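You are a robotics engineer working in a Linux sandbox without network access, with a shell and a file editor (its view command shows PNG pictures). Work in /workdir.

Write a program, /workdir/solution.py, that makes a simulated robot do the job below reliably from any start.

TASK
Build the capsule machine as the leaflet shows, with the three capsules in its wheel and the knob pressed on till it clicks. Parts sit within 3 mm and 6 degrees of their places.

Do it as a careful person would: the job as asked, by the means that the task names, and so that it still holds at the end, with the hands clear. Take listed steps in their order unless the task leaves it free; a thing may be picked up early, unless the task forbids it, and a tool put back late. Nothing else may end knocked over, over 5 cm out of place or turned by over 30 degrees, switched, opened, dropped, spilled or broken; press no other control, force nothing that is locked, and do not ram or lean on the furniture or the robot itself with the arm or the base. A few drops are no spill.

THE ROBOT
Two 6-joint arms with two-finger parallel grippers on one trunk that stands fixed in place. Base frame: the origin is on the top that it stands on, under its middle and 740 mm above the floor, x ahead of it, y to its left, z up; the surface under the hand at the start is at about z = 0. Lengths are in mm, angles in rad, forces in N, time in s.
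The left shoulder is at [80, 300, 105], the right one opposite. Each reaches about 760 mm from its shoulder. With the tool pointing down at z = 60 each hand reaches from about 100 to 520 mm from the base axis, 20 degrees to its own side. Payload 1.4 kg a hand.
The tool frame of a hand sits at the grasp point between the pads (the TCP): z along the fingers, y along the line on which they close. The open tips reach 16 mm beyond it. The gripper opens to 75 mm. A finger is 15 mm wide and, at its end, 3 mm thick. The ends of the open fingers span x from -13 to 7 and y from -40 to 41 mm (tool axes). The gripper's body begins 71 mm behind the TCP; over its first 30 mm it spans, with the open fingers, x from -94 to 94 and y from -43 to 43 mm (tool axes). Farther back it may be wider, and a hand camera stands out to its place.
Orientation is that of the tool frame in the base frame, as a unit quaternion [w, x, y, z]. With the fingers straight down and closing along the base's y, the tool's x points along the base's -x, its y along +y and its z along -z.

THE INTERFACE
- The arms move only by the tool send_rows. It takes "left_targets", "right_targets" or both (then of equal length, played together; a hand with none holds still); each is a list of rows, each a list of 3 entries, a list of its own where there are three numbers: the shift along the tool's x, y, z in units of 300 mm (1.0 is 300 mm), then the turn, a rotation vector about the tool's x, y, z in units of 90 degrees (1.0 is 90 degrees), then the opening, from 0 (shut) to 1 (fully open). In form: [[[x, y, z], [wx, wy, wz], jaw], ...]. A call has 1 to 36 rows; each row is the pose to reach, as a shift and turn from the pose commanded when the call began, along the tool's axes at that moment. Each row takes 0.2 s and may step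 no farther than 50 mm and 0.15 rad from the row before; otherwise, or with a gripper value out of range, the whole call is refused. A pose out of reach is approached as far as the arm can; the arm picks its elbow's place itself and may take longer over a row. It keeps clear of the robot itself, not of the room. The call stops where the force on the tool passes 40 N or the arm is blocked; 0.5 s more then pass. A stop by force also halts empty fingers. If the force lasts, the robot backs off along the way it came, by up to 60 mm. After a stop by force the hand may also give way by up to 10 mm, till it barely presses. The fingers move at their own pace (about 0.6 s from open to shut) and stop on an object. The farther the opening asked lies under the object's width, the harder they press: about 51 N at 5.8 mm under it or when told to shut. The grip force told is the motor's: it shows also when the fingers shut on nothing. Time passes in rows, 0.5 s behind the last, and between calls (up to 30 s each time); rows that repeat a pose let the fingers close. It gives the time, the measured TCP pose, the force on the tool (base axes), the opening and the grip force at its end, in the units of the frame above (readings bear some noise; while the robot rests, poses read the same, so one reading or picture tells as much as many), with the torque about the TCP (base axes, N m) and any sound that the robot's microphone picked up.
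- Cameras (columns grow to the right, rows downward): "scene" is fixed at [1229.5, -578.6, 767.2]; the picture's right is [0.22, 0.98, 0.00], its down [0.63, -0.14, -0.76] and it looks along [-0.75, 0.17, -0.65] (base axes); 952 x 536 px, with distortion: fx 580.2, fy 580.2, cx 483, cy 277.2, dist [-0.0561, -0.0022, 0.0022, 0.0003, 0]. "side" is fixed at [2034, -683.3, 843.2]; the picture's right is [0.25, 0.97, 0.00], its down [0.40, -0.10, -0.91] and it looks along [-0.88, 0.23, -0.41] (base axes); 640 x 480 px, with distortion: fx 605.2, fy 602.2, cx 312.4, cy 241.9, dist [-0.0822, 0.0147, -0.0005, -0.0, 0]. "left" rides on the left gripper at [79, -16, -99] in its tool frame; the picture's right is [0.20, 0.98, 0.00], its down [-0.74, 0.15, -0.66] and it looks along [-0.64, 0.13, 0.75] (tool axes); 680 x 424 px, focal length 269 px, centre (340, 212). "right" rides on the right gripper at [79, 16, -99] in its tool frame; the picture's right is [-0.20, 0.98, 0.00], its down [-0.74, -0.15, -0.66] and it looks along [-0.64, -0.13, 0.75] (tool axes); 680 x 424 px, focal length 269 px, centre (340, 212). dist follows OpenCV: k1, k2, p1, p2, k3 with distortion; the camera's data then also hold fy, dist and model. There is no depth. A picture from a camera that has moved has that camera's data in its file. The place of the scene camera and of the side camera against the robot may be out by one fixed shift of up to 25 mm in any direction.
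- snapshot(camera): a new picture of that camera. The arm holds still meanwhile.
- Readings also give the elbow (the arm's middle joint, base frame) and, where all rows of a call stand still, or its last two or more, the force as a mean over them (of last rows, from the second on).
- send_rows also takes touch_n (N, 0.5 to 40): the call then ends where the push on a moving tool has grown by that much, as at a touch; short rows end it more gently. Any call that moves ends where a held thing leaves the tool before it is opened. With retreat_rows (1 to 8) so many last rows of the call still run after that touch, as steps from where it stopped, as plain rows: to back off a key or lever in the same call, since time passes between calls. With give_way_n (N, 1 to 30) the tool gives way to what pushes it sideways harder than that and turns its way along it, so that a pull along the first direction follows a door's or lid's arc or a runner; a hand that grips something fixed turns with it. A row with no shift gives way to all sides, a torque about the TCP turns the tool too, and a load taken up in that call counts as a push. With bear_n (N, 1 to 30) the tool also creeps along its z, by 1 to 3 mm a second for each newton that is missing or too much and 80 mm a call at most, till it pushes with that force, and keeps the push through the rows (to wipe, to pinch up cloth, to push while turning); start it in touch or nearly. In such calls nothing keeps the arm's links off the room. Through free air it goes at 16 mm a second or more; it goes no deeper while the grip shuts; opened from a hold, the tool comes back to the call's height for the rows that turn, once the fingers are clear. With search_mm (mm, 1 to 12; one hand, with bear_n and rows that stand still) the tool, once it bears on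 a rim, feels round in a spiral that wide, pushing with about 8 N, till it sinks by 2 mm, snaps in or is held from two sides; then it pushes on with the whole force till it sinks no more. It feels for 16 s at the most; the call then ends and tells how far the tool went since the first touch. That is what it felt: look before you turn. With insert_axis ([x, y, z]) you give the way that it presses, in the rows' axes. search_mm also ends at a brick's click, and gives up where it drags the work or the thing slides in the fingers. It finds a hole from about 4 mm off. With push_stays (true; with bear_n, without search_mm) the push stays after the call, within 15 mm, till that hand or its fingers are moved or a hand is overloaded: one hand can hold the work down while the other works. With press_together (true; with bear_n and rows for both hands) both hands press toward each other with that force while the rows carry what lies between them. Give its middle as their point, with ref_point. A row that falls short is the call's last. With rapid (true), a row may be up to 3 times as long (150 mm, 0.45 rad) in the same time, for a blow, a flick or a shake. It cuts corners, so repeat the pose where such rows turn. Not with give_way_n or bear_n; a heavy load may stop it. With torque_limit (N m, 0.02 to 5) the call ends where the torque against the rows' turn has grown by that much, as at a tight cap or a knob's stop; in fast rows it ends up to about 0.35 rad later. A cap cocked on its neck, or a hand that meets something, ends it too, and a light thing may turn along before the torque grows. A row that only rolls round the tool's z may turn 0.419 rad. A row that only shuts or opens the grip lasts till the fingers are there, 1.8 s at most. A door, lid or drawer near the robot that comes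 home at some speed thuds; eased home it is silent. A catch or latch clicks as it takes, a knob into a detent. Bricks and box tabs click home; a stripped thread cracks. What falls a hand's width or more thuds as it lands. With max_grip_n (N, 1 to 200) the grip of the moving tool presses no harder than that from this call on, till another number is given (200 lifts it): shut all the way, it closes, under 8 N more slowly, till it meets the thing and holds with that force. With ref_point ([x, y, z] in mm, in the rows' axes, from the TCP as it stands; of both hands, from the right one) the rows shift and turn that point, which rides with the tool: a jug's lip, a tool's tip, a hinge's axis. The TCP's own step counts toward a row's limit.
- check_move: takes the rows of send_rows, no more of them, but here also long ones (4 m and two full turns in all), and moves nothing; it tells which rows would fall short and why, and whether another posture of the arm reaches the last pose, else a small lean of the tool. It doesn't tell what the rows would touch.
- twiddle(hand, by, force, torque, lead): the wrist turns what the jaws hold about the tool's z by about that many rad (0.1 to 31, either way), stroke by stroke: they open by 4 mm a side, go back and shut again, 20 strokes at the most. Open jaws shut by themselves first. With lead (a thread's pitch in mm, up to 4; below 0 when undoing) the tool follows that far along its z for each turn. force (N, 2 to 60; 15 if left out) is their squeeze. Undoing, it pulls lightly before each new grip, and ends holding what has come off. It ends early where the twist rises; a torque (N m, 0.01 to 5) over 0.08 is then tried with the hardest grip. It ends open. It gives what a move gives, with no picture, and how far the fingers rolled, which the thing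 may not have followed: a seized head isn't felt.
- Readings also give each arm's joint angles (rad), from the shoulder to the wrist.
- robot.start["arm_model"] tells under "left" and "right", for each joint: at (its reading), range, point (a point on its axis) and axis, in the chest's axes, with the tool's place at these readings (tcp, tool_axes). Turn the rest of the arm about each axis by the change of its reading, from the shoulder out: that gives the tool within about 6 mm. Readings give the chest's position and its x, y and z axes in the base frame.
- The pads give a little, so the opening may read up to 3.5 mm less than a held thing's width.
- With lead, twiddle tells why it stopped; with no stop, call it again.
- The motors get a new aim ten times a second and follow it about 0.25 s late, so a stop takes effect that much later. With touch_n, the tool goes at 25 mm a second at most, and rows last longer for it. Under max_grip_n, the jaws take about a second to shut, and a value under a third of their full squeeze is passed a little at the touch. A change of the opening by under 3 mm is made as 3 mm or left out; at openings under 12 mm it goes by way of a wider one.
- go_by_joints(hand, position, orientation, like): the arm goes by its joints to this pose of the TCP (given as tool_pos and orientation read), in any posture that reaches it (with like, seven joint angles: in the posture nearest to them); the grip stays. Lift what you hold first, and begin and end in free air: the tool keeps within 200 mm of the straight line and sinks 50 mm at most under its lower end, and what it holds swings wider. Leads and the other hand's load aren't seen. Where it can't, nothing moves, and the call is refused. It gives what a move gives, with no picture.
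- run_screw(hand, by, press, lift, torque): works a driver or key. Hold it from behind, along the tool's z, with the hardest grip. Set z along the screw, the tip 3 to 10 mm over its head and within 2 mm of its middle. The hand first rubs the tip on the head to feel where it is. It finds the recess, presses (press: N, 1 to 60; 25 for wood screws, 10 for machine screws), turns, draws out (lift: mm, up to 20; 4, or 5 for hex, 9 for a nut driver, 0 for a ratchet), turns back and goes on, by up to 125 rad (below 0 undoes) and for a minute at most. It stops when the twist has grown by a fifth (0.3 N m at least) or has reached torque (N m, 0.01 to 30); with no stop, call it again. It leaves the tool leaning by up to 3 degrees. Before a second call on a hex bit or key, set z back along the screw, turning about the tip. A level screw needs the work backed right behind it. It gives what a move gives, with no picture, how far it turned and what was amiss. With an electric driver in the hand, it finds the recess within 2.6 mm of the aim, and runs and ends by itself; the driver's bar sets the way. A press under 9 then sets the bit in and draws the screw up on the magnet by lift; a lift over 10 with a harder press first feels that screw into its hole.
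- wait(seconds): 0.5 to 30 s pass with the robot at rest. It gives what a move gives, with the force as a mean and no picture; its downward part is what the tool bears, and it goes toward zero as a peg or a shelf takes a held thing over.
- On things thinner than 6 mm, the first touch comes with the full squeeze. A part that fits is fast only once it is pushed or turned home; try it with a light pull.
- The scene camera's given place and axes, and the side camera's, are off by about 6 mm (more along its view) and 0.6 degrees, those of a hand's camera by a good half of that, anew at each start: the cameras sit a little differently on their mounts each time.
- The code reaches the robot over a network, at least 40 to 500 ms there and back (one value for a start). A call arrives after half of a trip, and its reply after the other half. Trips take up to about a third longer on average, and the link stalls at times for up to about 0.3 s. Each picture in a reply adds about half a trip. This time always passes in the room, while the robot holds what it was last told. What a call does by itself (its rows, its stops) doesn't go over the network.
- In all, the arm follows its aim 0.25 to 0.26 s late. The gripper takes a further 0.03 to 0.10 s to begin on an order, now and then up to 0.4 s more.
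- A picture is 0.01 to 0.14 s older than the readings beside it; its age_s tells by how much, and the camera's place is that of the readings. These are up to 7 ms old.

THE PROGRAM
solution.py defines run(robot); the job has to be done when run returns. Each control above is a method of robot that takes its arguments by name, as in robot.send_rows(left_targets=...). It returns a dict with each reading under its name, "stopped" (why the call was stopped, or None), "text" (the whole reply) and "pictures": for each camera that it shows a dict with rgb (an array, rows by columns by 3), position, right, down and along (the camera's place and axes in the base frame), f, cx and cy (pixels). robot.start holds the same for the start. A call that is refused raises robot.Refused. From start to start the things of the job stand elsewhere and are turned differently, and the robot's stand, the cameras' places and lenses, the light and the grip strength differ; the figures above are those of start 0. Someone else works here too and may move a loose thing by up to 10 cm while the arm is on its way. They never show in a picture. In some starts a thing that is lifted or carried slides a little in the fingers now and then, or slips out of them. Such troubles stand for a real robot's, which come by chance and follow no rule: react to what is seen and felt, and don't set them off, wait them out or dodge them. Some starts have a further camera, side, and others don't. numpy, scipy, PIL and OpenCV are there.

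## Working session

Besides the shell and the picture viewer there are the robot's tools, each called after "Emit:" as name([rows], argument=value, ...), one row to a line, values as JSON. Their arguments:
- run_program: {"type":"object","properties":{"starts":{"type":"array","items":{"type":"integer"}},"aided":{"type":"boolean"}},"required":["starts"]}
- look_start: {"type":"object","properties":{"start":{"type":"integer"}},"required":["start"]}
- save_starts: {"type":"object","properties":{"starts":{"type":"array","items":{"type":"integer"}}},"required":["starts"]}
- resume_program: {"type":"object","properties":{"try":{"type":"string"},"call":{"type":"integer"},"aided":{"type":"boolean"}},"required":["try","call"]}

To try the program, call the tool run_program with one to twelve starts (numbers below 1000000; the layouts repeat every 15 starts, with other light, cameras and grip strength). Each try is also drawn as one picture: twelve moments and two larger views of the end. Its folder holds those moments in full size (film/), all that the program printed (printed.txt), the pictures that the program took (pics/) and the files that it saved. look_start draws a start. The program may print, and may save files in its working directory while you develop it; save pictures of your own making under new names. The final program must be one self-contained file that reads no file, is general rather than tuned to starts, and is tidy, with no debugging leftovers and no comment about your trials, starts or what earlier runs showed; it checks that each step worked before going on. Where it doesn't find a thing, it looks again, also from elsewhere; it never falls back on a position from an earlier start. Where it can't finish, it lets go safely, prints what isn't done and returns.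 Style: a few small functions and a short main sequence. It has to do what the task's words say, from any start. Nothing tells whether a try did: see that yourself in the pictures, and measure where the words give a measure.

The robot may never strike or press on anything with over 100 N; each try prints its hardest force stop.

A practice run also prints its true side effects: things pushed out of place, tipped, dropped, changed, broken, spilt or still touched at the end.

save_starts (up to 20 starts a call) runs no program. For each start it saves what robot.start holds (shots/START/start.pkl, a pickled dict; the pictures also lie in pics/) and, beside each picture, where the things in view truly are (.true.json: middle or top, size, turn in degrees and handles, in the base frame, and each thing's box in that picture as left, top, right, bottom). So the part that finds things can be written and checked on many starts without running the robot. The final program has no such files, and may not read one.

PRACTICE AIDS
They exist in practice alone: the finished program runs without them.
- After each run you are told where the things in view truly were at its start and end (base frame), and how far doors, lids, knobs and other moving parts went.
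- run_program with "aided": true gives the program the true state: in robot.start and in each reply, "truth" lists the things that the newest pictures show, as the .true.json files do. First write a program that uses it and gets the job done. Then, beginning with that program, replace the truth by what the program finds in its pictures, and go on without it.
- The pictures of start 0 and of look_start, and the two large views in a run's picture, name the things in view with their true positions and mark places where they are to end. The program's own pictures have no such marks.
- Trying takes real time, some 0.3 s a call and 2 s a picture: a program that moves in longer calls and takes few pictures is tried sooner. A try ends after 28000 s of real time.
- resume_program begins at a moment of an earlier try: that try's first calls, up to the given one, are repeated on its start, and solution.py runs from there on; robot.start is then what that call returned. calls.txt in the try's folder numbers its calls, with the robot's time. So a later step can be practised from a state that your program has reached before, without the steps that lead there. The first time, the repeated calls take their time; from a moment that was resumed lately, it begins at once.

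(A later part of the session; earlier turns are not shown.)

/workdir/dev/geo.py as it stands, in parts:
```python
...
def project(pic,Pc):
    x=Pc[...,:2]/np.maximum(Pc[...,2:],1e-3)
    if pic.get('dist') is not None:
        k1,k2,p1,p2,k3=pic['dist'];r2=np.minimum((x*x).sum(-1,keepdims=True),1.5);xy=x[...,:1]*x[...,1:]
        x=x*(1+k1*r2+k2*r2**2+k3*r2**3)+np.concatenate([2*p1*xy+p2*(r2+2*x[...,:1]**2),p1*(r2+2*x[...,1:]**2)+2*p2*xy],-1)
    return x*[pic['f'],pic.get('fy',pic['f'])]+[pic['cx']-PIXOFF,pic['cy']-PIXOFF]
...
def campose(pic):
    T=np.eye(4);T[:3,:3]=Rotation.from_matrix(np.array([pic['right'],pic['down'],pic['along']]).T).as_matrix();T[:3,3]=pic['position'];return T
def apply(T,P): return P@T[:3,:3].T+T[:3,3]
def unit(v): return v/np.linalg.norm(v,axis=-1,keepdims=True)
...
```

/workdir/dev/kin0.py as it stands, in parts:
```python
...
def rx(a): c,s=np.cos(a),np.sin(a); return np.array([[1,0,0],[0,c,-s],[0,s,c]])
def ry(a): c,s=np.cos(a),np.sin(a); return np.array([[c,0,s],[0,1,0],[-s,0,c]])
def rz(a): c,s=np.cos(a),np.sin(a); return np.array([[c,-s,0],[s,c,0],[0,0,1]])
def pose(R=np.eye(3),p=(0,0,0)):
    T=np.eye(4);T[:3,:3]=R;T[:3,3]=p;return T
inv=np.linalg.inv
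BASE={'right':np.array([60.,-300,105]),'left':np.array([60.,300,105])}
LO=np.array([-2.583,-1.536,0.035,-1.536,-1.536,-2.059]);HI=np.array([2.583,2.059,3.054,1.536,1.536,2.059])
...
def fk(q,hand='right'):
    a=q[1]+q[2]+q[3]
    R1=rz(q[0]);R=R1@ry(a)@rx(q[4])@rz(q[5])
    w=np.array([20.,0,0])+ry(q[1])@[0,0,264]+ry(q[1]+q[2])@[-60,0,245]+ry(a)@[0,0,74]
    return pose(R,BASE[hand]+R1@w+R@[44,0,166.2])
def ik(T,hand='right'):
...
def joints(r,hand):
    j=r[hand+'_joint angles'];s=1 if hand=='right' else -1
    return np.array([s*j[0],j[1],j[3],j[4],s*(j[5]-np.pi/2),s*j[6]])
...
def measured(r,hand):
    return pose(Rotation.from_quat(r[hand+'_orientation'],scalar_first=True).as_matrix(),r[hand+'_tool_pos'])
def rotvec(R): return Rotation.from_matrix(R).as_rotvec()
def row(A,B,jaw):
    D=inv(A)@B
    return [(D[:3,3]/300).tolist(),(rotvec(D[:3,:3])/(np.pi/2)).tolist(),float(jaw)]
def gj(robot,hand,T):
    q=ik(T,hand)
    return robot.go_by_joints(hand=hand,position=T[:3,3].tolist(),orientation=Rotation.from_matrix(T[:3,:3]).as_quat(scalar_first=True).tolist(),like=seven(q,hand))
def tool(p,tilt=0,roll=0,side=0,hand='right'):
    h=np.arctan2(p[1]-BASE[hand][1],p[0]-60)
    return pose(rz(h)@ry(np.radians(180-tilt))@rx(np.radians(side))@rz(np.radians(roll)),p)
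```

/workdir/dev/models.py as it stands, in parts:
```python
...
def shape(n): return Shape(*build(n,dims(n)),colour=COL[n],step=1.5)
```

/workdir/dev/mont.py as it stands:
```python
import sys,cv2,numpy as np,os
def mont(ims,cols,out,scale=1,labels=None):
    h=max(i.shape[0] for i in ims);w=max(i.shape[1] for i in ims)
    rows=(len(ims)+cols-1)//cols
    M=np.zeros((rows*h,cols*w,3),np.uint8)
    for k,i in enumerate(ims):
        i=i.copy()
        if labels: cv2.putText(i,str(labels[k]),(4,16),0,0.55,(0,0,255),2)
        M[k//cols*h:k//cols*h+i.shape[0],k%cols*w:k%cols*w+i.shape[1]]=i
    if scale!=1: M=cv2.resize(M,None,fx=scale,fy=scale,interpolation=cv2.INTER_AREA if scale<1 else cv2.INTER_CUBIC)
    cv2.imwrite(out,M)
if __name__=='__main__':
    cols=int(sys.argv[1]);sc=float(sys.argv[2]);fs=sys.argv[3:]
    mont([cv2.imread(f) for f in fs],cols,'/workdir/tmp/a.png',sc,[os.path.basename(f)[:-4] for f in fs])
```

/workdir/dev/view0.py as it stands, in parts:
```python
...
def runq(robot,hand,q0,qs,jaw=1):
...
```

View /workdir/tmp/a.png

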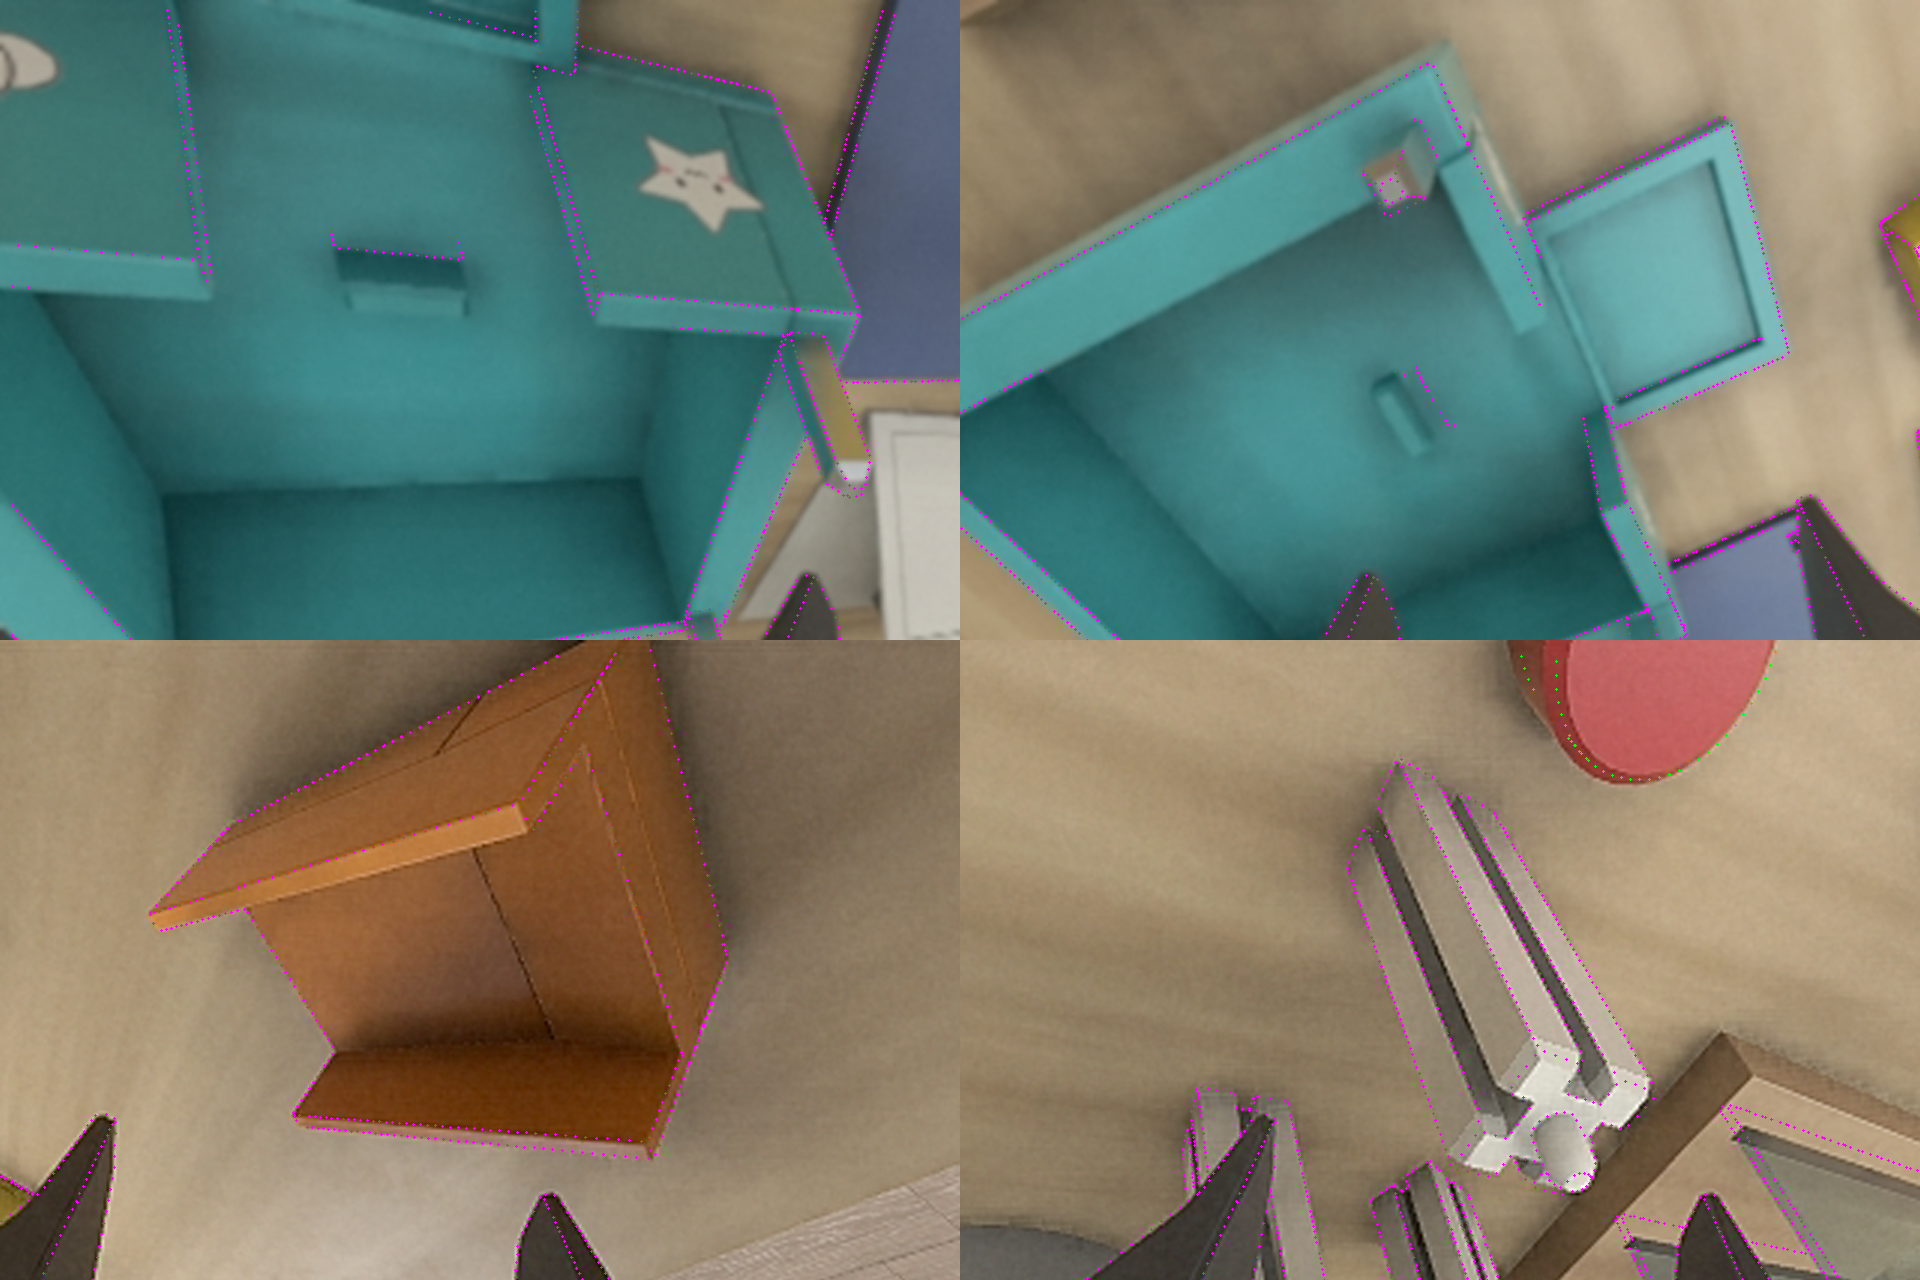

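```bash
cd /workdir/dev; cat > an1.py <<'EOF'
exec(open('ba0.py').read())
parts,V,D=pickle.load(open('../tmp/ba2.pkl','rb'))
LO-=.2;HI+=.2
for h in('right','left'):
  for v in V:
    if v['hand']!=h: continue
    M=measured(v['r'],h);T=v['C']@inv(v['X']);q=joints(v['r'],h);qt=ik(T,h);E=inv(M)@T
    print('%2d'%v['k'],np.degrees(q).round(0),'dp',(T[:3,3]-M[:3,3]).round(1),'tool',E[:3,3].round(1),np.degrees(rotvec(E[:3,:3])).round(1),'dq',None if qt is None else np.degrees(qt-q).round(1),np.sign(q-v['q']).astype(int))
  print(v['X'][:3,3] if v['hand']==h else '')
EOF
python3 an1.py | sed 's/  */ /g'
```

```text
 0 [-35. -34. 127. 78. -16. 111.] dp [-3. -4.3 4.6] tool [-3.3 2.1 -5.8] [-1.3 3.4 -0.1] dq [-5.4 -1.7 1.1 -0.3 -3.8 -5. ] [ 1 1 -1 -1 1 -1]
 1 [ 13. 14. 85. 83. 40. 113.] dp [-2.6 0.8 -0.1] tool [ 0.2 -2.6 -0.8] [-0.2 3. 2.5] dq [-0.9 -2.5 2.5 -2.6 -2.6 0. ] [-1 -1 1 -1 -1 -1]
 2 [19. 7. 92. 83. 31. 96.] dp [-2.7 3.7 -0.9] tool [ 4.1 -1.8 -1.5] [-1.2 3.1 1.9] dq [-0.8 -2.1 2.1 -2. -3. 0.2] [-1 1 -1 -1 1 1]
 3 [-20. 33. 72. 83. -10. 73.] dp [ 0.8 -4. 0.9] tool [-3.7 0.9 -1.7] [-2.9 1.8 -0.5] dq [-1.5 -1.7 2.9 -3.3 -2.4 -1.5] [ 1 -1 1 -1 1 1]
 4 [ 6. -21. 115. 68. 2. 10.] dp [-2. 3.1 1.4] tool [ 1.8 3. -2. ] [-1.2 -1.9 0.5] dq [ 0.2 -2.3 1.5 -1.2 -0.7 0.6] [-1 1 -1 1 -1 1]
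 5 [ -3. -3. 102. 80. -2. 112.] dp [-1.4 0.6 2.7] tool [ 0. -1.5 -2.7] [-1.4 3.5 0.6] dq [-1.5 -2.7 2.6 -2.5 -2.8 -0.8] [ 1 -1 1 -1 1 -1]
 6 [ 1. 5. 93. 81. -1. 59.] dp [-0.6 0. 0.8] tool [ 0.3 -0.4 -0.8] [-2.9 0.7 0. ] dq [-1.2 -2. 2.1 -2.3 -2.1 -1.1] [-1 -1 1 -1 -1 1]
 7 [ 32. 43. 67. 77. 13. -67.] dp [-2.5 4.5 -4.7] tool [-6. 1.6 3.3] [ 2.8 -1.3 1. ] dq [ 0.6 -3. 5.7 -5.9 -0.1 1. ] [-1 -1 1 -1 -1 1]
 8 [14. 33. 77. 57. 1. 5.] dp [-2.2 3.3 2.7] tool [ 0.9 3.6 -3. ] [-1.4 -1.7 0.8] dq [-0. -2.2 3. -2.7 -1.2 0.8] [ 1 1 -1 1 1 -1]
 9 [18. 46. 54. 75. 22. 47.] dp [-1.6 1.6 0.6] tool [ 1.9 0.4 -1.4] [-2.7 0.5 1.5] dq [-0.6 -3. 4.9 -3.9 -2.2 0.2] [-1 -1 1 -1 -1 -1]
10 [ 16. 32. 78. 63. -14. -57.] dp [-0.7 1.7 2.3] tool [-2. 1.2 -1.8] [ 2.1 -1.5 -0.3] dq [ 0.2 -2.7 3.7 -3.8 -0. 0.6] [-1 1 -1 1 1 1]
11 [-32. 40. 62. 83. -19. 58.] dp [-0.7 -6.4 0.7] tool [-5.8 -0.4 -2.8] [-2.4 0.9 -0.2] dq [-1.4 -0.9 2.1 -2.2 -2. -1.2] [ 1 -1 1 -1 -1 -1]
12 [-19. 34. 68. 71. -1. 28.] dp [-0.3 -6.1 1. ] tool [-4.2 -4.4 -0.9] [-2.1 -1. 0.3] dq [-1.4 -1.6 2.3 -2.5 -1.8 -1.1] [-1 1 -1 1 -1 1]
13 [ -10. 67. 24. 81. 23. -103.] dp [ 8.6 6. -2.1] tool [-6.2 -8.7 -0.1] [ 4.1 -0.6 0.1] dq [ 0.4 -6.7 13.8 -11.1 -1.4 -1. ] [-1 -1 1 -1 -1 1]
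14 [-16. 50. 55. 37. -17. -47.] dp [-1.6 -1.7 6.9] tool [-2.2 -2.7 -6.4] [ 1.6 -2. -0.4] dq [-0.4 -3.2 5.6 -5. -0.7 0.1] [ 1 1 -1 1 1 -1]
15 [-11. 64. 23. 74. -23. 48.] dp [3. 7.7 0.7] tool [4.5 6.3 3. ] [-1.5 1.4 -1. ] dq [ 0.4 1.7 -2.9 0.7 -1.9 -0.5] [ 1 -1 1 -1 -1 -1]
16 [-14. 46. 71. 15. -4. 14.] dp [-0.7 -2.3 6.1] tool [-4.9 -0.9 -4.3] [-1. -1.7 0.1] dq [-0.5 -1.6 2.5 -2.8 -0.9 -0.1] [ 1 1 -1 1 -1 1]
17 [38. 11. 94. 83. -3. 39.] dp [-3.2 7.8 -3.5] tool [2.9 7.9 3.6] [-2.2 -0.8 0.5] dq [ 0.7 -1.4 2.2 -2.9 -1.4 1.5] [-1 1 -1 -1 -1 -1]
18 [ 29. -15. 119. 77. -40. -101.] dp [-5.7 5.9 3.9] tool [-8.8 0.6 2.1] [ 4.2 0.1 -2. ] dq [ 1.9 -5.7 3.5 -5.1 -0.5 4.2] [-1 1 -1 -1 1 1]
19 [ 32. -16. 127. 48. -56. -113.] dp [-3.6 2.8 6.8] tool [-7.2 -4.1 -0.3] [ 3.4 0.2 -2.2] dq [ 0.6 -4.2 3.8 -6.3 -0.8 3.7] [-1 -1 -1 1 1 1]

20 [-25. 30. 88. 67. 13. -68.] dp [ 4.7 3.4 -3.2] tool [-6.4 -0.7 1.7] [-1. -0.6 -2.6] dq [ 0.5 1.1 -1.2 1. -0.9 -2. ] [ 1 -1 1 1 -1 1]
21 [-34. 18. 105. 29. 22. -9.] dp [ 2.1 2.9 -4.3] tool [1. 5. 2.3] [-3.3 1.5 -2.1] dq [-0.5 1.5 -2.2 2.8 -3.2 -1.8] [ 1 1 -1 1 -1 -1]
22 [-45. 38. 71. 83. 27. 97.] dp [ 0.7 4.6 -2.5] tool [ 4.4 -2.8 1. ] [-0.1 3.3 -2.2] dq [-0.9 -0.6 1.2 -1.3 -3.1 -3.2] [-1 -1 1 -1 -1 -1]
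23 [-42. -2. 135. 7. 29. 70.] dp [ 1. 2.2 -6.4] tool [ 5.5 -3. 2.8] [-1.4 3.3 -2.7] dq [-1.7 0.2 1. -1.8 -4.8 -4.1] [-1 1 -1 1 -1 1]
24 [-48. 23. 94. 76. 11. -13.] dp [ 1.9 2.9 -1.7] tool [-0.4 3.6 1.2] [-2.2 1.3 -2.7] dq [-0. 1.6 -1.3 1.7 -1.8 -2.3] [-1 -1 1 -1 -1 1]
25 [-79. -15. 128. 47. -4. 45.] dp [ 4.7 4.9 -5.9] tool [ 7.8 -0.5 4.5] [-1.7 3.5 -1.9] dq [-1. 1. 0.8 -0.5 -4. -2.9] [ 1 1 -1 1 1 -1]
26 [-64. -16. 128. 61. 22. 100.] dp [ 2.2 7.8 -6.4] tool [ 5.7 -8. 3. ] [ 0.6 3.2 -2.1] dq [-1.4 -1. 1.8 -1.2 -3.5 -3.5] [-1 1 1 -1 -1 -1]
27 [-46. -73. 169. 23. 43. 80.] dp [-8.8 1.9 1.7] tool [-8.1 -3.7 -2. ] [4.2 0.5 1.1] dq [-3.9 2. -3.5 5.3 -3.3 2. ] [-1 1 -1 1 -1 1]
28 [-56. -10. 137. 15. -5. 47.] dp [ 1.5 2.9 -7.1] tool [ 5.5 -2.4 4.9] [-3.2 3.6 -2.6] dq [-2.1 1.8 0.8 -2.1 -6.1 -4.3] [ 1 -1 1 1 1 1]
[ 82.69 -16.61 -102.49]
```

```bash
cd /workdir/dev; cat > an2.py <<'EOF'
exec(open('ba0.py').read())
def axes(q,hand):
    R1=rz(q[0]);a=q[1]+q[2]+q[3];Ra=R1@ry(a);R=Ra@rx(q[4])@rz(q[5])
    s=BASE[hand]+R1@[20.,0,0];e=s+R1@ry(q[1])@[0,0,264.];w=e+R1@ry(q[1]+q[2])@[-60.,0,245];W=w+Ra@[0,0,74.]
    return np.array([BASE[hand],s,e,w,W,W]),np.array([[0,0,1],R1[:,1],R1[:,1],R1[:,1],Ra[:,0],R[:,2]]),pose(R,W+R@[44,0,166.2])
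def jac(q,hand):
    P,A,T=axes(q,hand);return np.vstack([np.cross(A,T[:3,3]-P).T,A.T])
def gravity(q,hand):
    P,A,T=axes(q,hand);C=[(P[1]+P[2])/2,(P[2]+P[3])/2,(P[3]+P[4])/2,P[4]+T[:3,2]*10,P[4]+T[:3,:3]@[5,0,65]];m=[1.24,.85,.46,.35,.6]
    return np.array([sum(np.cross(C[k]-P[j],[0,0,-9.81*m[k]])@A[j] for k in range(max(j-1,0),5)) for j in range(6)])/1000
def feats(v,h):
    q=joints(v['r'],h);J=jac(q,h);T=fk(q,h);R=T[:3,:3];p=T[:3,3]-BASE[h];F={}
    F['off']=J*.03
    F['toolp']=np.vstack([R,np.zeros((3,3))])*4
    F['toolr']=np.vstack([np.zeros((3,3)),R])*.02
    F['base']=np.vstack([np.c_[np.eye(3)*3,np.cross(np.eye(3),p).T*.01],np.c_[np.zeros((3,3)),np.eye(3)*.01]])
    F['grav']=J*gravity(q,h)*[0,.003,.003,.02,.02,.02]
    F['back']=J*np.sign(q-v['q'])*.005
    F['sgn']=J*np.sign(gravity(q,h))*.005*[0,1,1,1,1,1]
    F['gain']=J*(q-[0,.4,1.5,1,0,0])*.01
    F['sin']=np.c_[J*np.sin(q),J*np.cos(q)]*.01
    P,A,_=axes(q,h)
    F['len']=np.vstack([unit(np.diff(P[1:5],axis=0)).T,np.zeros((3,3))])*2
    tw=[]
    for j,d in((1,P[2]-P[1]),(2,P[3]-P[2]),(3,P[4]-P[3])):
        d=unit(d)
        for a in(d,np.cross(d,A[j])): tw.append(np.r_[np.cross(a,T[:3,3]-P[j]),a])
    F['twist']=np.array(tw).T*.01
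    return F
def analyse(V,h,sets):
    W=np.array([1]*3+[250]*3)
    E=[];Fs=[]
    for v in V:
        M=fk(joints(v['r'],h),h) if 0 else measured(v['r'],h);T=v['C']@inv(v['X'])
        E.append(np.r_[T[:3,3]-M[:3,3],rotvec(T[:3,:3]@M[:3,:3].T)]*W);Fs.append(feats(v,h))
    E=np.array(E)
    for S in sets:
        A=np.array([np.hstack([F[s] for s in S])*W[:,None] for F in Fs]);res=[]
        fit=lambda A,E:np.linalg.solve(np.einsum('nij,nik->jk',A,A)+np.eye(A.shape[2]),np.einsum('nij,ni->j',A,E))
        for i in range(len(V)):
            k=np.arange(len(V))!=i;res.append(E[i]-A[i]@fit(A[k],E[k]))
        res=np.array(res);print(S,'loo',np.sqrt((res**2).mean(0))/W*([1]*3+[57.3]*3),fit(A,E).round(1) if len(S)<5 else '')
if __name__=='__main__':
    parts,V,D=pickle.load(open('../tmp/ba2.pkl','rb'))
    V=[v for v in V if v['hand']=='right' and v['k'] not in(13,15)]
    analyse(V,'right',[['off'],['off','toolp'],['off','toolp','toolr']]+[['off','toolp','toolr',x] for x in('base','grav','back','sgn','gain','sin','len','twist')]+[['off','toolp','toolr','base','grav','back','twist']])
EOF
python3 an2.py | sed 's/  */ /g'
```

```text
['off'] loo [3.33 3.36 3.68 0.78 0.89 0.44] [-0.4 -1. 1.3 -1.4 -1. -0.2]
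['off', 'toolp'] loo [3.57 3.2 3.78 0.78 0.91 0.46] [-0.4 -1.1 1.6 -1.7 -1. -0.1 -0.4 -0.1 -0.6]
['off', 'toolp', 'toolr'] loo [3.85 3.18 4.32 0.32 0.59 0.23] [-0.3 -1.2 1.8 -2.1 -1. -0.1 -0.4 -0.2 -0.7 0.6 0.7 -0. ]
['off', 'toolp', 'toolr', 'base'] loo [1.24 1.3 1.3 0.3 0.33 0.23] [-0.2 -0.1 -0.6 -0.9 -0.9 0. -0. 0.1 0.1 0.6 0.8 -0. -3.8 -0.5 -1.8 0.3 -0.3 -0.1]
['off', 'toolp', 'toolr', 'grav'] loo [3.03 3.47 2.27 0.43 0.63 0.21] [-0.3 -2.2 2.1 -2. -1.1 -0. -0.5 -0.1 -0.3 0.7 0.5 -0. 0. 1. -0.5 0.3 0.7 -0. ]
['off', 'toolp', 'toolr', 'back'] loo [3.91 2.98 4.18 0.32 0.54 0.25] [-0.3 -1.3 1.9 -2. -1. -0. -0.4 -0.1 -0.5 0.6 0.6 0. -0.4 0.7 1.1 1. -0.4 -0.6]
['off', 'toolp', 'toolr', 'sgn'] loo [3.73 3.08 4.32 0.36 0.59 0.25] [-0.3 -1.2 1.7 -1.9 -1.1 -0.1 -0.4 -0.2 -0.4 0.6 0.6 -0. 0. -0.2 0.3 0.5 0.6 -0.3]
['off', 'toolp', 'toolr', 'gain'] loo [2.55 2.31 2.12 0.43 0.66 0.4 ] [-0.3 -1.5 1.8 -1.9 -1. 0. -0.3 -0.1 -0.1 0.7 0.6 0. 1.5 1.7 -0.7 -0.2 -0.4 -0.2]
['off', 'toolp', 'toolr', 'sin'] loo [2.56 2.35 2. 0.43 0.64 0.41] [-0.4 -1.3 1.4 -2.4 -1. 0. -0.3 -0.1 -0.1 0.7 0.6 0. 1.5 1.6 1.4 1. -0.5 -0.3 0.1 -1.2 0.8 1. -0.1 -0.4]
['off', 'toolp', 'toolr', 'len'] loo [2.68 3.74 2.14 0.28 0.39 0.22] [-0.3 -0.1 0.3 -1.9 -1. -0. -0.5 -0. -0.6 0.6 0.8 -0. 0.1 -5.6 0.3]
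['off', 'toolp', 'toolr', 'twist'] loo [3.94 3.27 4.24 0.38 0.61 0.24] [-0.3 -1.2 2. -2.2 -0.5 -0.2 -0.5 -0.2 -0.9 0.4 0.7 -0.1 -0.7 -0.3 0.4 0.7 0.9 0.9]
['off', 'toolp', 'toolr', 'base', 'grav', 'back', 'twist'] loo [1.34 0.91 1.05 0.31 0.34 0.19] 
```

```bash
cd /workdir/dev; cat > e3.py <<'EOF'
import pickle,time
def run(robot):
    t0=time.time();log=[];h='right'
    T=tool([340,-300,175],20);r=gj(robot,h,T);C=[ik(T)]
    def cmd(qs,tag,jaw=1,**k):
        A=fk(C[0]);r=robot.send_rows(right_targets=[row(A,fk(q),jaw) for q in qs],**k);C[0]=qs[-1]
        r.pop('truth',None);log.append((tag,qs[-1],r));
        if r['stopped']: print(tag,r['stopped'])
        return r
    rng=np.random.default_rng(0)
    for T in(tool([340,-280,190],30,20,10),tool([450,-250,200],35,-50,-25),tool([250,-250,200],30,0,0)):
        q0=ik(T);runq(robot,h,C[0],[q0]);C[0]=q0
        s=np.array([1,-1,1,-1,1,-1])
        for a in [0,.5,1,1.5,2,2.5,3,3.2,3.4,3,2.5,2,1.5,1,.5,0,-.2,-.4,-1]: cmd([q0+np.radians(a)*s],'ramp')
        r=robot.wait(seconds=3);log.append(('wait',C[0],r))
        for i in range(25): cmd([q0+np.radians(rng.normal(0,1.2,6))]*2,'rand')
    # press on the bare table with shut fingers
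    T=tool([440,-70,150],25);runq(robot,h,C[0],[ik(T)],0);T2=tool([440,-70,30],25);runq(robot,h,ik(T),[ik(T2)],0);C[0]=ik(T2)
    for z in range(24,-60,-6):
        r=cmd([ik(tool([440,-70,z],25))]*2,'press',0);print(z,r['right_tool_pos'],r['right_ft_force'],r['right_wrist_torque'])
        if r['stopped']: print(r['text']);break
    r=robot.send_rows(right_targets=[[[0,0,-.15],[0,0,0],0],[[0,0,-.3],[0,0,0],0],[[0,0,-.45],[0,0,0],0]]);print(r['right_tool_pos'])
    r=gj(robot,h,T2);print(r['right_tool_pos'])
    ax=(T2[:3,:3].T@[0,0,-1]).tolist()
    r=robot.send_rows(right_targets=[[(np.array(ax)*k*5/300).tolist(),[0,0,0],0] for k in range(1,12)],touch_n=4);print([l for l in r['text'].split('\n') if 'left' not in l and 'chest' not in l])
    try:
        r=robot.send_rows(right_targets=[[[0,0,0],[0,0,0],0]]*20,bear_n=25,insert_axis=ax);print([l for l in r['text'].split('\n') if 'left' not in l and 'chest' not in l])
        r=robot.wait(seconds=1);print(r['right_tool_pos'],r['right_ft_force'])
    except robot.Refused as e: print(e)
    r=robot.send_rows(right_targets=[[[0,0,-.15],[0,0,0],0]]);print(r['right_tool_pos'])
    pickle.dump(log,open('log.pkl','wb'));print(time.time()-t0)
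EOF
cat kin0.py view0.py e3.py > ../solution.py
```

```text
(no output)
```

Emit:
run_program(starts=[9])

```text
start 9: the program ran to its end; ended at 192 s after 161 calls; force stops 0; side effects: none; picture: runs/005_start9/film.png
truly, at the start (base frame, mm): machine housing middle [308.0, -291.0, 54.0], turned 133.0 degrees; capsule ramp middle [329.0, 29.0, 20.0], turned 14.0 degrees; catch cup middle [455.0, -191.0, 14.0], turned -124.0 degrees; deck plate middle [456.0, -400.0, 14.0], turned 137.0 degrees; dosing wheel middle [666.0, -578.0, 59.0], turned 111.0 degrees; prize capsule middle [650.0, -411.0, 15.0], turned 9.0 degrees; prize capsule middle [727.0, -478.0, 15.0], turned -17.0 degrees; prize capsule middle [758.0, -414.0, 15.0], turned -176.0 degrees; grooved post middle [130.0, -20.0, 47.0], turned 104.0 degrees; window pane middle [263.0, -73.0, 52.0], turned 130.0 degrees; grooved post middle [170.0, 80.0, 47.0], turned 129.0 degrees; window pane middle [224.0, -105.0, 52.0], turned 130.0 degrees; grooved post middle [17.0, -81.0, 47.0], turned 162.0 degrees; window pane middle [186.0, -137.0, 52.0], turned 130.0 degrees; grooved post middle [99.0, 34.0, 47.0], turned 136.0 degrees; window pane middle [148.0, -169.0, 52.0], turned 130.0 degrees
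truly, at the end (base frame, mm): machine housing middle [308.0, -291.0, 54.0], turned 133.0 degrees; capsule ramp middle [329.0, 29.0, 20.0], turned 14.0 degrees; catch cup middle [455.0, -191.0, 14.0], turned -124.0 degrees; deck plate middle [456.0, -400.0, 14.0], turned 137.0 degrees; dosing wheel middle [666.0, -578.0, 59.0], turned 111.0 degrees; prize capsule middle [650.0, -411.0, 15.0], turned 9.0 degrees; prize capsule middle [727.0, -478.0, 15.0], turned -17.0 degrees; prize capsule middle [758.0, -414.0, 15.0], turned -176.0 degrees; grooved post middle [130.0, -20.0, 47.0], turned 104.0 degrees; window pane middle [251.0, -86.0, 51.0], turned 126.0 degrees; grooved post middle [170.0, 80.0, 47.0], turned 129.0 degrees; window pane middle [214.0, -115.0, 52.0], turned 126.0 degrees; grooved post middle [17.0, -81.0, 47.0], turned 162.0 degrees; window pane middle [174.0, -144.0, 52.0], turned 126.0 degrees; grooved post middle [99.0, 34.0, 47.0], turned 136.0 degrees; window pane middle [133.0, -174.0, 52.0], turned 126.0 degrees
24 [442.2, -70.4, 34.1] [0.7, -0.8, 0.6] [-0.02, 0.05, -0.04]
18 [442.1, -70.1, 27.7] [-1.5, 0.4, 1.4] [-0.03, 0.02, -0.02]
12 [442.3, -70.4, 22.3] [0.3, 0.3, 0.7] [-0.02, 0.0, -0.02]
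6 [442.5, -70.0, 16.1] [0.1, -0.5, 1.2] [-0.03, 0.03, -0.05]
0 [442.2, -70.7, 12.7] [-2.8, -0.5, 6.7] [-0.02, -0.03, -0.04]
-6 [442.1, -70.6, 12.6] [-0.5, -2.1, 7.8] [-0.04, 0.06, -0.04]
-12 [442.0, -70.4, 12.4] [-1.4, -1.7, 12.5] [-0.02, 0.06, 0.0]
-18 [441.6, -70.6, 12.2] [-2.7, -2.6, 13.7] [-0.05, 0.09, -0.02]
-24 [441.6, -70.5, 12.0] [-4.1, -3.8, 17.7] [0.0, 0.08, -0.05]
-30 [441.5, -70.5, 11.8] [-6.0, -4.4, 19.4] [-0.05, 0.09, -0.02]
-36 [441.5, -70.8, 11.5] [-7.2, -5.0, 21.5] [-0.08, 0.1, -0.03]
-42 [441.5, -70.8, 11.3] [-8.1, -4.9, 24.3] [-0.06, 0.11, -0.02]
-48 [441.4, -70.9, 11.0] [-9.5, -7.1, 27.3] [-0.08, 0.16, -0.02]
-54 [440.7, -71.4, 6.8] [-10.7, -6.8, 28.4] [-0.07, 0.16, -0.05]
[404.3, -95.4, 66.6]
[432.0, -77.4, 26.7]
['clock: 184.3', 'right_tool_pos: [441.9, -71.3, 13.0]', 'right_orientation: [0.214, -0.258, 0.94, 0.056]', 'right_ft_force: [-2.1, 0.0, 1.2]', 'right_wrist_torque: [0.01, -0.02, 0.0]', 'right_opening: 0.0', 'right_finger_force: 39.4', 'right_joint angles: [0.543, 0.494, 0.0, 1.676, 0.525, 1.58, 0.005]', 'right_elbow: [184.0, -225.0, 338.1]', "right joints allow a turn about the tool's z of: [2.094, -2.094]", "stopped in row 8 (right hand): the force on the tool changed by as much as was asked; the commanded pose now lies on the row's line, as far along as the tool got"]
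['clock: 189.0', 'right_tool_pos: [441.0, -71.3, 10.9]', 'right_orientation: [0.226, -0.258, 0.938, 0.059]', 'right_ft_force: [-9.2, -6.3, 24.9]', 'right_mean force: [-6.13, -4.08, 18.76]', 'right_wrist_torque: [-0.03, 0.12, -0.02]', 'right_opening: 0.0', 'right_finger_force: 39.5', 'right_joint angles: [0.543, 0.476, 0.0, 1.719, 0.476, 1.58, 0.005]', 'right_elbow: [181.1, -227.1, 339.9]', "right joints allow a turn about the tool's z of: [2.094, -2.094]"]
[441.0, -71.3, 10.9] [-9.5, -5.4, 25.8]
[440.4, -71.9, 12.0]
105.81157326698303
```

```bash
cd /workdir; cat runs/005_start9/printed.txt | cut -c1-900 | head -12
```

```text
24 [442.2, -70.4, 34.1] [0.7, -0.8, 0.6] [-0.02, 0.05, -0.04]
18 [442.1, -70.1, 27.7] [-1.5, 0.4, 1.4] [-0.03, 0.02, -0.02]
12 [442.3, -70.4, 22.3] [0.3, 0.3, 0.7] [-0.02, 0.0, -0.02]
6 [442.5, -70.0, 16.1] [0.1, -0.5, 1.2] [-0.03, 0.03, -0.05]
0 [442.2, -70.7, 12.7] [-2.8, -0.5, 6.7] [-0.02, -0.03, -0.04]
-6 [442.1, -70.6, 12.6] [-0.5, -2.1, 7.8] [-0.04, 0.06, -0.04]
-12 [442.0, -70.4, 12.4] [-1.4, -1.7, 12.5] [-0.02, 0.06, 0.0]
-18 [441.6, -70.6, 12.2] [-2.7, -2.6, 13.7] [-0.05, 0.09, -0.02]
-24 [441.6, -70.5, 12.0] [-4.1, -3.8, 17.7] [0.0, 0.08, -0.05]
-30 [441.5, -70.5, 11.8] [-6.0, -4.4, 19.4] [-0.05, 0.09, -0.02]
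-36 [441.5, -70.8, 11.5] [-7.2, -5.0, 21.5] [-0.08, 0.1, -0.03]
-42 [441.5, -70.8, 11.3] [-8.1, -4.9, 24.3] [-0.06, 0.11, -0.02]
```

```bash
cd /workdir/dev; cat > an3.py <<'EOF'
exec(open('an2.py').read().split("if __name__")[0])
L=pickle.load(open('../runs/005_start9/log.pkl','rb'));h='right'
q0=L[0][1]
for t,c,r in L[:20]: print(t,np.degrees(c-q0),np.degrees(ik(measured(r,h))-c))
X=[];Y=[]
for t,c,r in L:
    q=ik(measured(r,h));J=jac(q,h);X.append(q-c);Y.append(J[:3].T@r['right_ft_force']/1000+J[3:].T@r['right_wrist_torque'])
X=np.array(X);Y=np.array(Y)
for j in range(6): p=np.polyfit(X[:,j],Y[:,j],1);print(j,p,np.std(Y[:,j]-np.polyval(p,X[:,j])).round(3))
for b in range(3):
    S=L[b*45:b*45+45];Q=np.degrees([ik(measured(r,h)) for t,c,r in S]);C=np.degrees([c for t,c,r in S]);out=[]
    from scipy.optimize import least_squares
    for j in range(6):
        f=lambda p:np.clip(Q[:-1,j],C[1:,j]+p[0]-p[1],C[1:,j]+p[0]+p[1])-Q[1:,j]
        s=least_squares(f,[0,.5]);out.append([*s.x,s.fun.std()])
    print(np.array(out).T,gravity(S[0][1],h))
EOF
python3 an3.py | sed 's/  */ /g'
```

```text
ramp [0. 0. 0. 0. 0. 0.] [-0.33 0.98 -1.01 1.12 -0.83 -0.36]
ramp [ 0.5 -0.5 0.5 -0.5 0.5 -0.5] [-0.25 1.01 -0.91 1.03 -0.72 -0.06]
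ramp [ 1. -1. 1. -1. 1. -1.] [-0.29 0.99 -0.99 1. -0.79 0.39]
ramp [ 1.5 -1.5 1.5 -1.5 1.5 -1.5] [-0.33 0.88 -0.93 1.06 -0.93 0.73]
ramp [ 2. -2. 2. -2. 2. -2.] [-0.23 1.01 -1. 1.07 -0.65 0.75]
ramp [ 2.5 -2.5 2.5 -2.5 2.5 -2.5] [-0.52 0.74 -0.84 0.98 -0.83 0.6 ]
ramp [ 3. -3. 3. -3. 3. -3.] [-0.27 0.62 -0.66 0.93 -0.74 0.56]
ramp [ 3.2 -3.2 3.2 -3.2 3.2 -3.2] [-0.21 0.8 -0.86 1.03 -0.57 0.78]
ramp [ 3.4 -3.4 3.4 -3.4 3.4 -3.4] [-0.3 1.03 -0.91 1.09 -0.56 0.8 ]
ramp [ 3. -3. 3. -3. 3. -3.] [ 0.12 0.61 -0.55 0.77 -0.04 0.39]
ramp [ 2.5 -2.5 2.5 -2.5 2.5 -2.5] [ 0.31 0.12 -0.05 0.26 0.39 -0.04]
ramp [ 2. -2. 2. -2. 2. -2.] [ 0.3 -0.39 0.42 -0.18 0.65 -0.37]
ramp [ 1.5 -1.5 1.5 -1.5 1.5 -1.5] [ 0.42 -0.55 0.8 -0.59 0.79 -0.53]
ramp [ 1. -1. 1. -1. 1. -1.] [ 0.13 -0.47 1.01 -0.85 0.49 -0.72]
ramp [ 0.5 -0.5 0.5 -0.5 0.5 -0.5] [ 0.22 -0.78 1.25 -1.1 0.66 -0.93]
ramp [0. 0. 0. 0. 0. 0.] [-0. -0.63 1.02 -0.97 0.47 -0.83]
ramp [-0.2 0.2 -0.2 0.2 -0.2 0.2] [ 0.09 -0.59 1.16 -1.02 0.37 -0.81]
ramp [-0.4 0.4 -0.4 0.4 -0.4 0.4] [-0.08 -0.73 1.38 -1.14 0.23 -0.8 ]
ramp [-1. 1. -1. 1. -1. 1.] [ 0.39 -0.53 1.16 -1. 0.78 -0.73]
wait [-1. 1. -1. 1. -1. 1.] [ 0.48 -0.58 1.22 -1.06 0.92 -0.33]
0 [23.9 -0.04] 0.239
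1 [69.18 -0.09] 0.975
2 [57.54 -0.18] 0.394
3 [2.02 0.05] 0.454
4 [-1.37 0.03] 0.13
5 [ 0.99 -0. ] 0.063
[[ 0.05 0.1 0.17 0.04 -0.04 0.06]
 [ 0.27 0.65 0.97 0.97 0.66 0.6 ]
 [ 0.21 0.15 0.16 0.15 0.18 0.19]] [ 0. 3.1 5.01 0.6 -0.06 -0. ]
[[ 0.03 0.06 0.27 -0.08 0.13 0.07]
 [ 0.27 0.9 0.86 1.01 0.85 0.6 ]
 [ 0.17 0.15 0.22 0.19 0.19 0.19]] [0. 5.58 5.11 0.64 0.15 0.01]
[[ 0.02 -0.03 0.21 -0. 0.04 0.02]
 [ 0.21 0.27 0.83 1.01 0.67 0.69]
 [ 0.22 0.17 0.12 0.11 0.2 0.19]] [0. 0.9 4.78 0.61 0. 0. ]
```

```bash
cd /workdir/dev; cat > an3.py <<'EOF'
exec(open('an2.py').read().split("if __name__")[0])
L=pickle.load(open('../runs/005_start9/log.pkl','rb'));h='right'
q0=L[0][1]
for t,c,r in L[:20]+L[65:70]: print(t,np.degrees(c-q0),np.degrees(joints(r,h)-c),measured(r,h)[:3,3]-fk(joints(r,h))[:3,3])
for t,c,r in L[-10::2]:
    q=joints(r,h);J=jac(q,h);print(np.degrees(q-c),J[:3].T@r['right_ft_force']/1000+J[3:].T@r['right_wrist_torque'])
for b in range(3):
    S=L[b*45:b*45+45];Q=np.degrees([joints(r,h) for t,c,r in S]);C=np.degrees([c for t,c,r in S]);out=[]
    from scipy.optimize import least_squares
    for j in range(6):
        f=lambda p:np.clip(Q[:-1,j],C[1:,j]+p[0]-p[1],C[1:,j]+p[0]+p[1])-Q[1:,j]
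        s=least_squares(f,[0,.5]);out.append([*s.x,s.fun.std()])
    print(np.array(out).T,gravity(S[0][1],h))
EOF
python3 an3.py | sed 's/  */ /g'
```

```text
ramp [0. 0. 0. 0. 0. 0.] [-0.42 0.96 -1.01 1.08 -0.92 -0.47] [-0.1 0.23 -0.14]
ramp [ 0.5 -0.5 0.5 -0.5 0.5 -0.5] [-0.24 1. -0.94 1.07 -0.62 -0.03] [ 0.07 0.18 -0.18]
ramp [ 1. -1. 1. -1. 1. -1.] [-0.22 0.99 -0.92 0.94 -0.83 0.47] [-0.03 -0.54 0.25]
ramp [ 1.5 -1.5 1.5 -1.5 1.5 -1.5] [-0.32 0.8 -0.79 0.98 -0.99 0.63] [ 0.26 -0.09 0.3 ]
ramp [ 2. -2. 2. -2. 2. -2.] [-0.25 0.95 -0.89 0.96 -0.69 0.67] [0.02 0.02 0.25]
ramp [ 2.5 -2.5 2.5 -2.5 2.5 -2.5] [-0.52 0.71 -0.82 0.95 -0.9 0.65] [-0.01 -0.27 -0.06]
ramp [ 3. -3. 3. -3. 3. -3.] [-0.22 0.58 -0.75 1.05 -0.72 0.64] [ 0.25 -0.21 -0.52]
ramp [ 3.2 -3.2 3.2 -3.2 3.2 -3.2] [-0.24 0.78 -0.95 1.19 -0.63 0.78] [ 0.43 0.09 -0.32]
ramp [ 3.4 -3.4 3.4 -3.4 3.4 -3.4] [-0.21 0.98 -0.92 1.16 -0.48 0.87] [ 0.32 -0.19 -0.17]
ramp [ 3. -3. 3. -3. 3. -3.] [ 0.19 0.58 -0.52 0.76 -0.03 0.35] [ 0.12 -0.24 0. ]
ramp [ 2.5 -2.5 2.5 -2.5 2.5 -2.5] [ 0.4 0.08 -0.13 0.26 0.42 -0.03] [-0.13 -0.37 -0.65]
ramp [ 2. -2. 2. -2. 2. -2.] [ 0.27 -0.31 0.37 -0.13 0.57 -0.42] [-0.04 -0.04 0.19]
ramp [ 1.5 -1.5 1.5 -1.5 1.5 -1.5] [ 0.48 -0.63 0.87 -0.63 0.9 -0.52] [ 0.17 0.01 -0.07]
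ramp [ 1. -1. 1. -1. 1. -1.] [ 0.18 -0.5 0.97 -0.84 0.48 -0.73] [-0.02 -0.3 -0.41]
ramp [ 0.5 -0.5 0.5 -0.5 0.5 -0.5] [ 0.28 -0.83 1.3 -1.05 0.7 -0.83] [ 0.39 -0.21 0.1 ]
ramp [0. 0. 0. 0. 0. 0.] [-0.02 -0.7 1.11 -0.92 0.39 -0.87] [ 0.55 -0.03 0.25]
ramp [-0.2 0.2 -0.2 0.2 -0.2 0.2] [ 0.18 -0.62 1.31 -1.12 0.37 -0.73] [ 0.12 -0.5 0.6 ]
ramp [-0.4 0.4 -0.4 0.4 -0.4 0.4] [-0.14 -0.7 1.39 -1.15 0.22 -0.87] [-0.01 0.31 0.2 ]
ramp [-1. 1. -1. 1. -1. 1.] [ 0.35 -0.5 1.19 -1.06 0.82 -0.73] [-0.24 0.33 0.22]
wait [-1. 1. -1. 1. -1. 1.] [ 0.35 -0.5 1.19 -1.06 0.82 -0.44] [-0.21 0.42 0.22]
rand [ -7.6 18.65 -16.46 -6.32 -40.61 -81.4 ] [-0.04 -0.05 0.83 0.18 0.09 0.55] [ 0. -0.07 0.23]
rand [ -6.89 18.43 -16.86 -8.59 -39.98 -79.98] [-0.35 0.18 0.44 0.73 -0.42 -0.59] [-0.32 0.66 0.24]
rand [ -7.89 18.27 -13.26 -5.77 -40.49 -81.41] [ 0.25 0.22 -0.47 -1. -0.03 0.43] [-0.28 -0.24 -0.79]
rand [ -5.28 19.66 -14.16 -5.65 -39.49 -79.18] [-0.13 -0.99 0.31 -1. -0.79 -0.36] [-0.41 0.25 -0.19]
rand [ -6.52 18.37 -17.21 -4.47 -42.92 -79.91] [ 0.31 0.23 0.9 -1.09 1.2 0.37] [-0.25 0.15 -0.1 ]
[-0.07 -1.38 -0.82 1.38 0.41 0.57] [ 0.41 -2.62 -1.17 0.17 -0.12 0.06]
[-0.07 -2.45 -2.07 3.7 0.53 0.57] [-0.33 -5.07 -3.02 -0.26 0.12 -0.03]
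[-0.07 -3.9 -2.61 5.24 0.53 0.57] [-0.56 -6.96 -3.5 0.17 0.19 0.01]
[-0.07 -5.44 -2.97 6.74 0.53 0.57] [-0.29 -8.21 -3.53 0.7 0.15 -0.02]
[-0.07 -7.02 -3.26 8.26 0.53 0.57] [ -0.55 -10.33 -4.24 1.03 0.22 -0.04]
[[ 0.04 0.07 0.18 0.04 -0.02 0.08]
 [ 0.27 0.66 0.96 0.98 0.67 0.58]
 [ 0.21 0.15 0.16 0.16 0.16 0.2 ]] [ 0. 3.1 5.01 0.6 -0.06 -0. ]
[[ 0.01 0.08 0.27 -0.05 0.11 0.09]
 [ 0.27 0.89 0.86 0.99 0.85 0.61]
 [ 0.17 0.14 0.19 0.18 0.17 0.18]] [0. 5.58 5.11 0.64 0.15 0.01]
[[ 0.03 -0.05 0.2 0.01 0.06 0.05]
 [ 0.2 0.26 0.84 1.02 0.7 0.74]
 [ 0.21 0.17 0.11 0.1 0.18 0.18]] [0. 0.9 4.78 0.61 0. 0. ]
```

```bash
cd /workdir/dev; cat > an4.py <<'EOF'
exec(open('ba0.py').read())
out=[];S=[0,1,2,7,8,9,11,12,13]
for s in S:
    pic=pickle.load(open(f'../shots/{s}/start.pkl','rb'))['pictures']['scene']
    X,Y=np.meshgrid(np.arange(-400,1160,2.5),np.arange(450,-1050,-2.5))
    u=project(pic,apply(inv(campose(pic)),np.dstack([X,Y,0*X])))
    im=cv2.remap(pic['rgb'][...,::-1].copy(),u.astype(np.float32),None,cv2.INTER_LINEAR)
    for x in range(-400,1200,200): cv2.line(im,(int((x+400)/2.5),0),(int((x+400)/2.5),600),(255,255,255) if x==0 else (90,90,90))
    for y in range(-1000,500,200): cv2.line(im,(0,int((450-y)/2.5)),(640,int((450-y)/2.5)),(255,255,255) if y==0 else (90,90,90))
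    out.append(im)
mont(out,3,'../tmp/a.png',.9,S)
EOF
python3 an4.py
```

```text
(no output)
```

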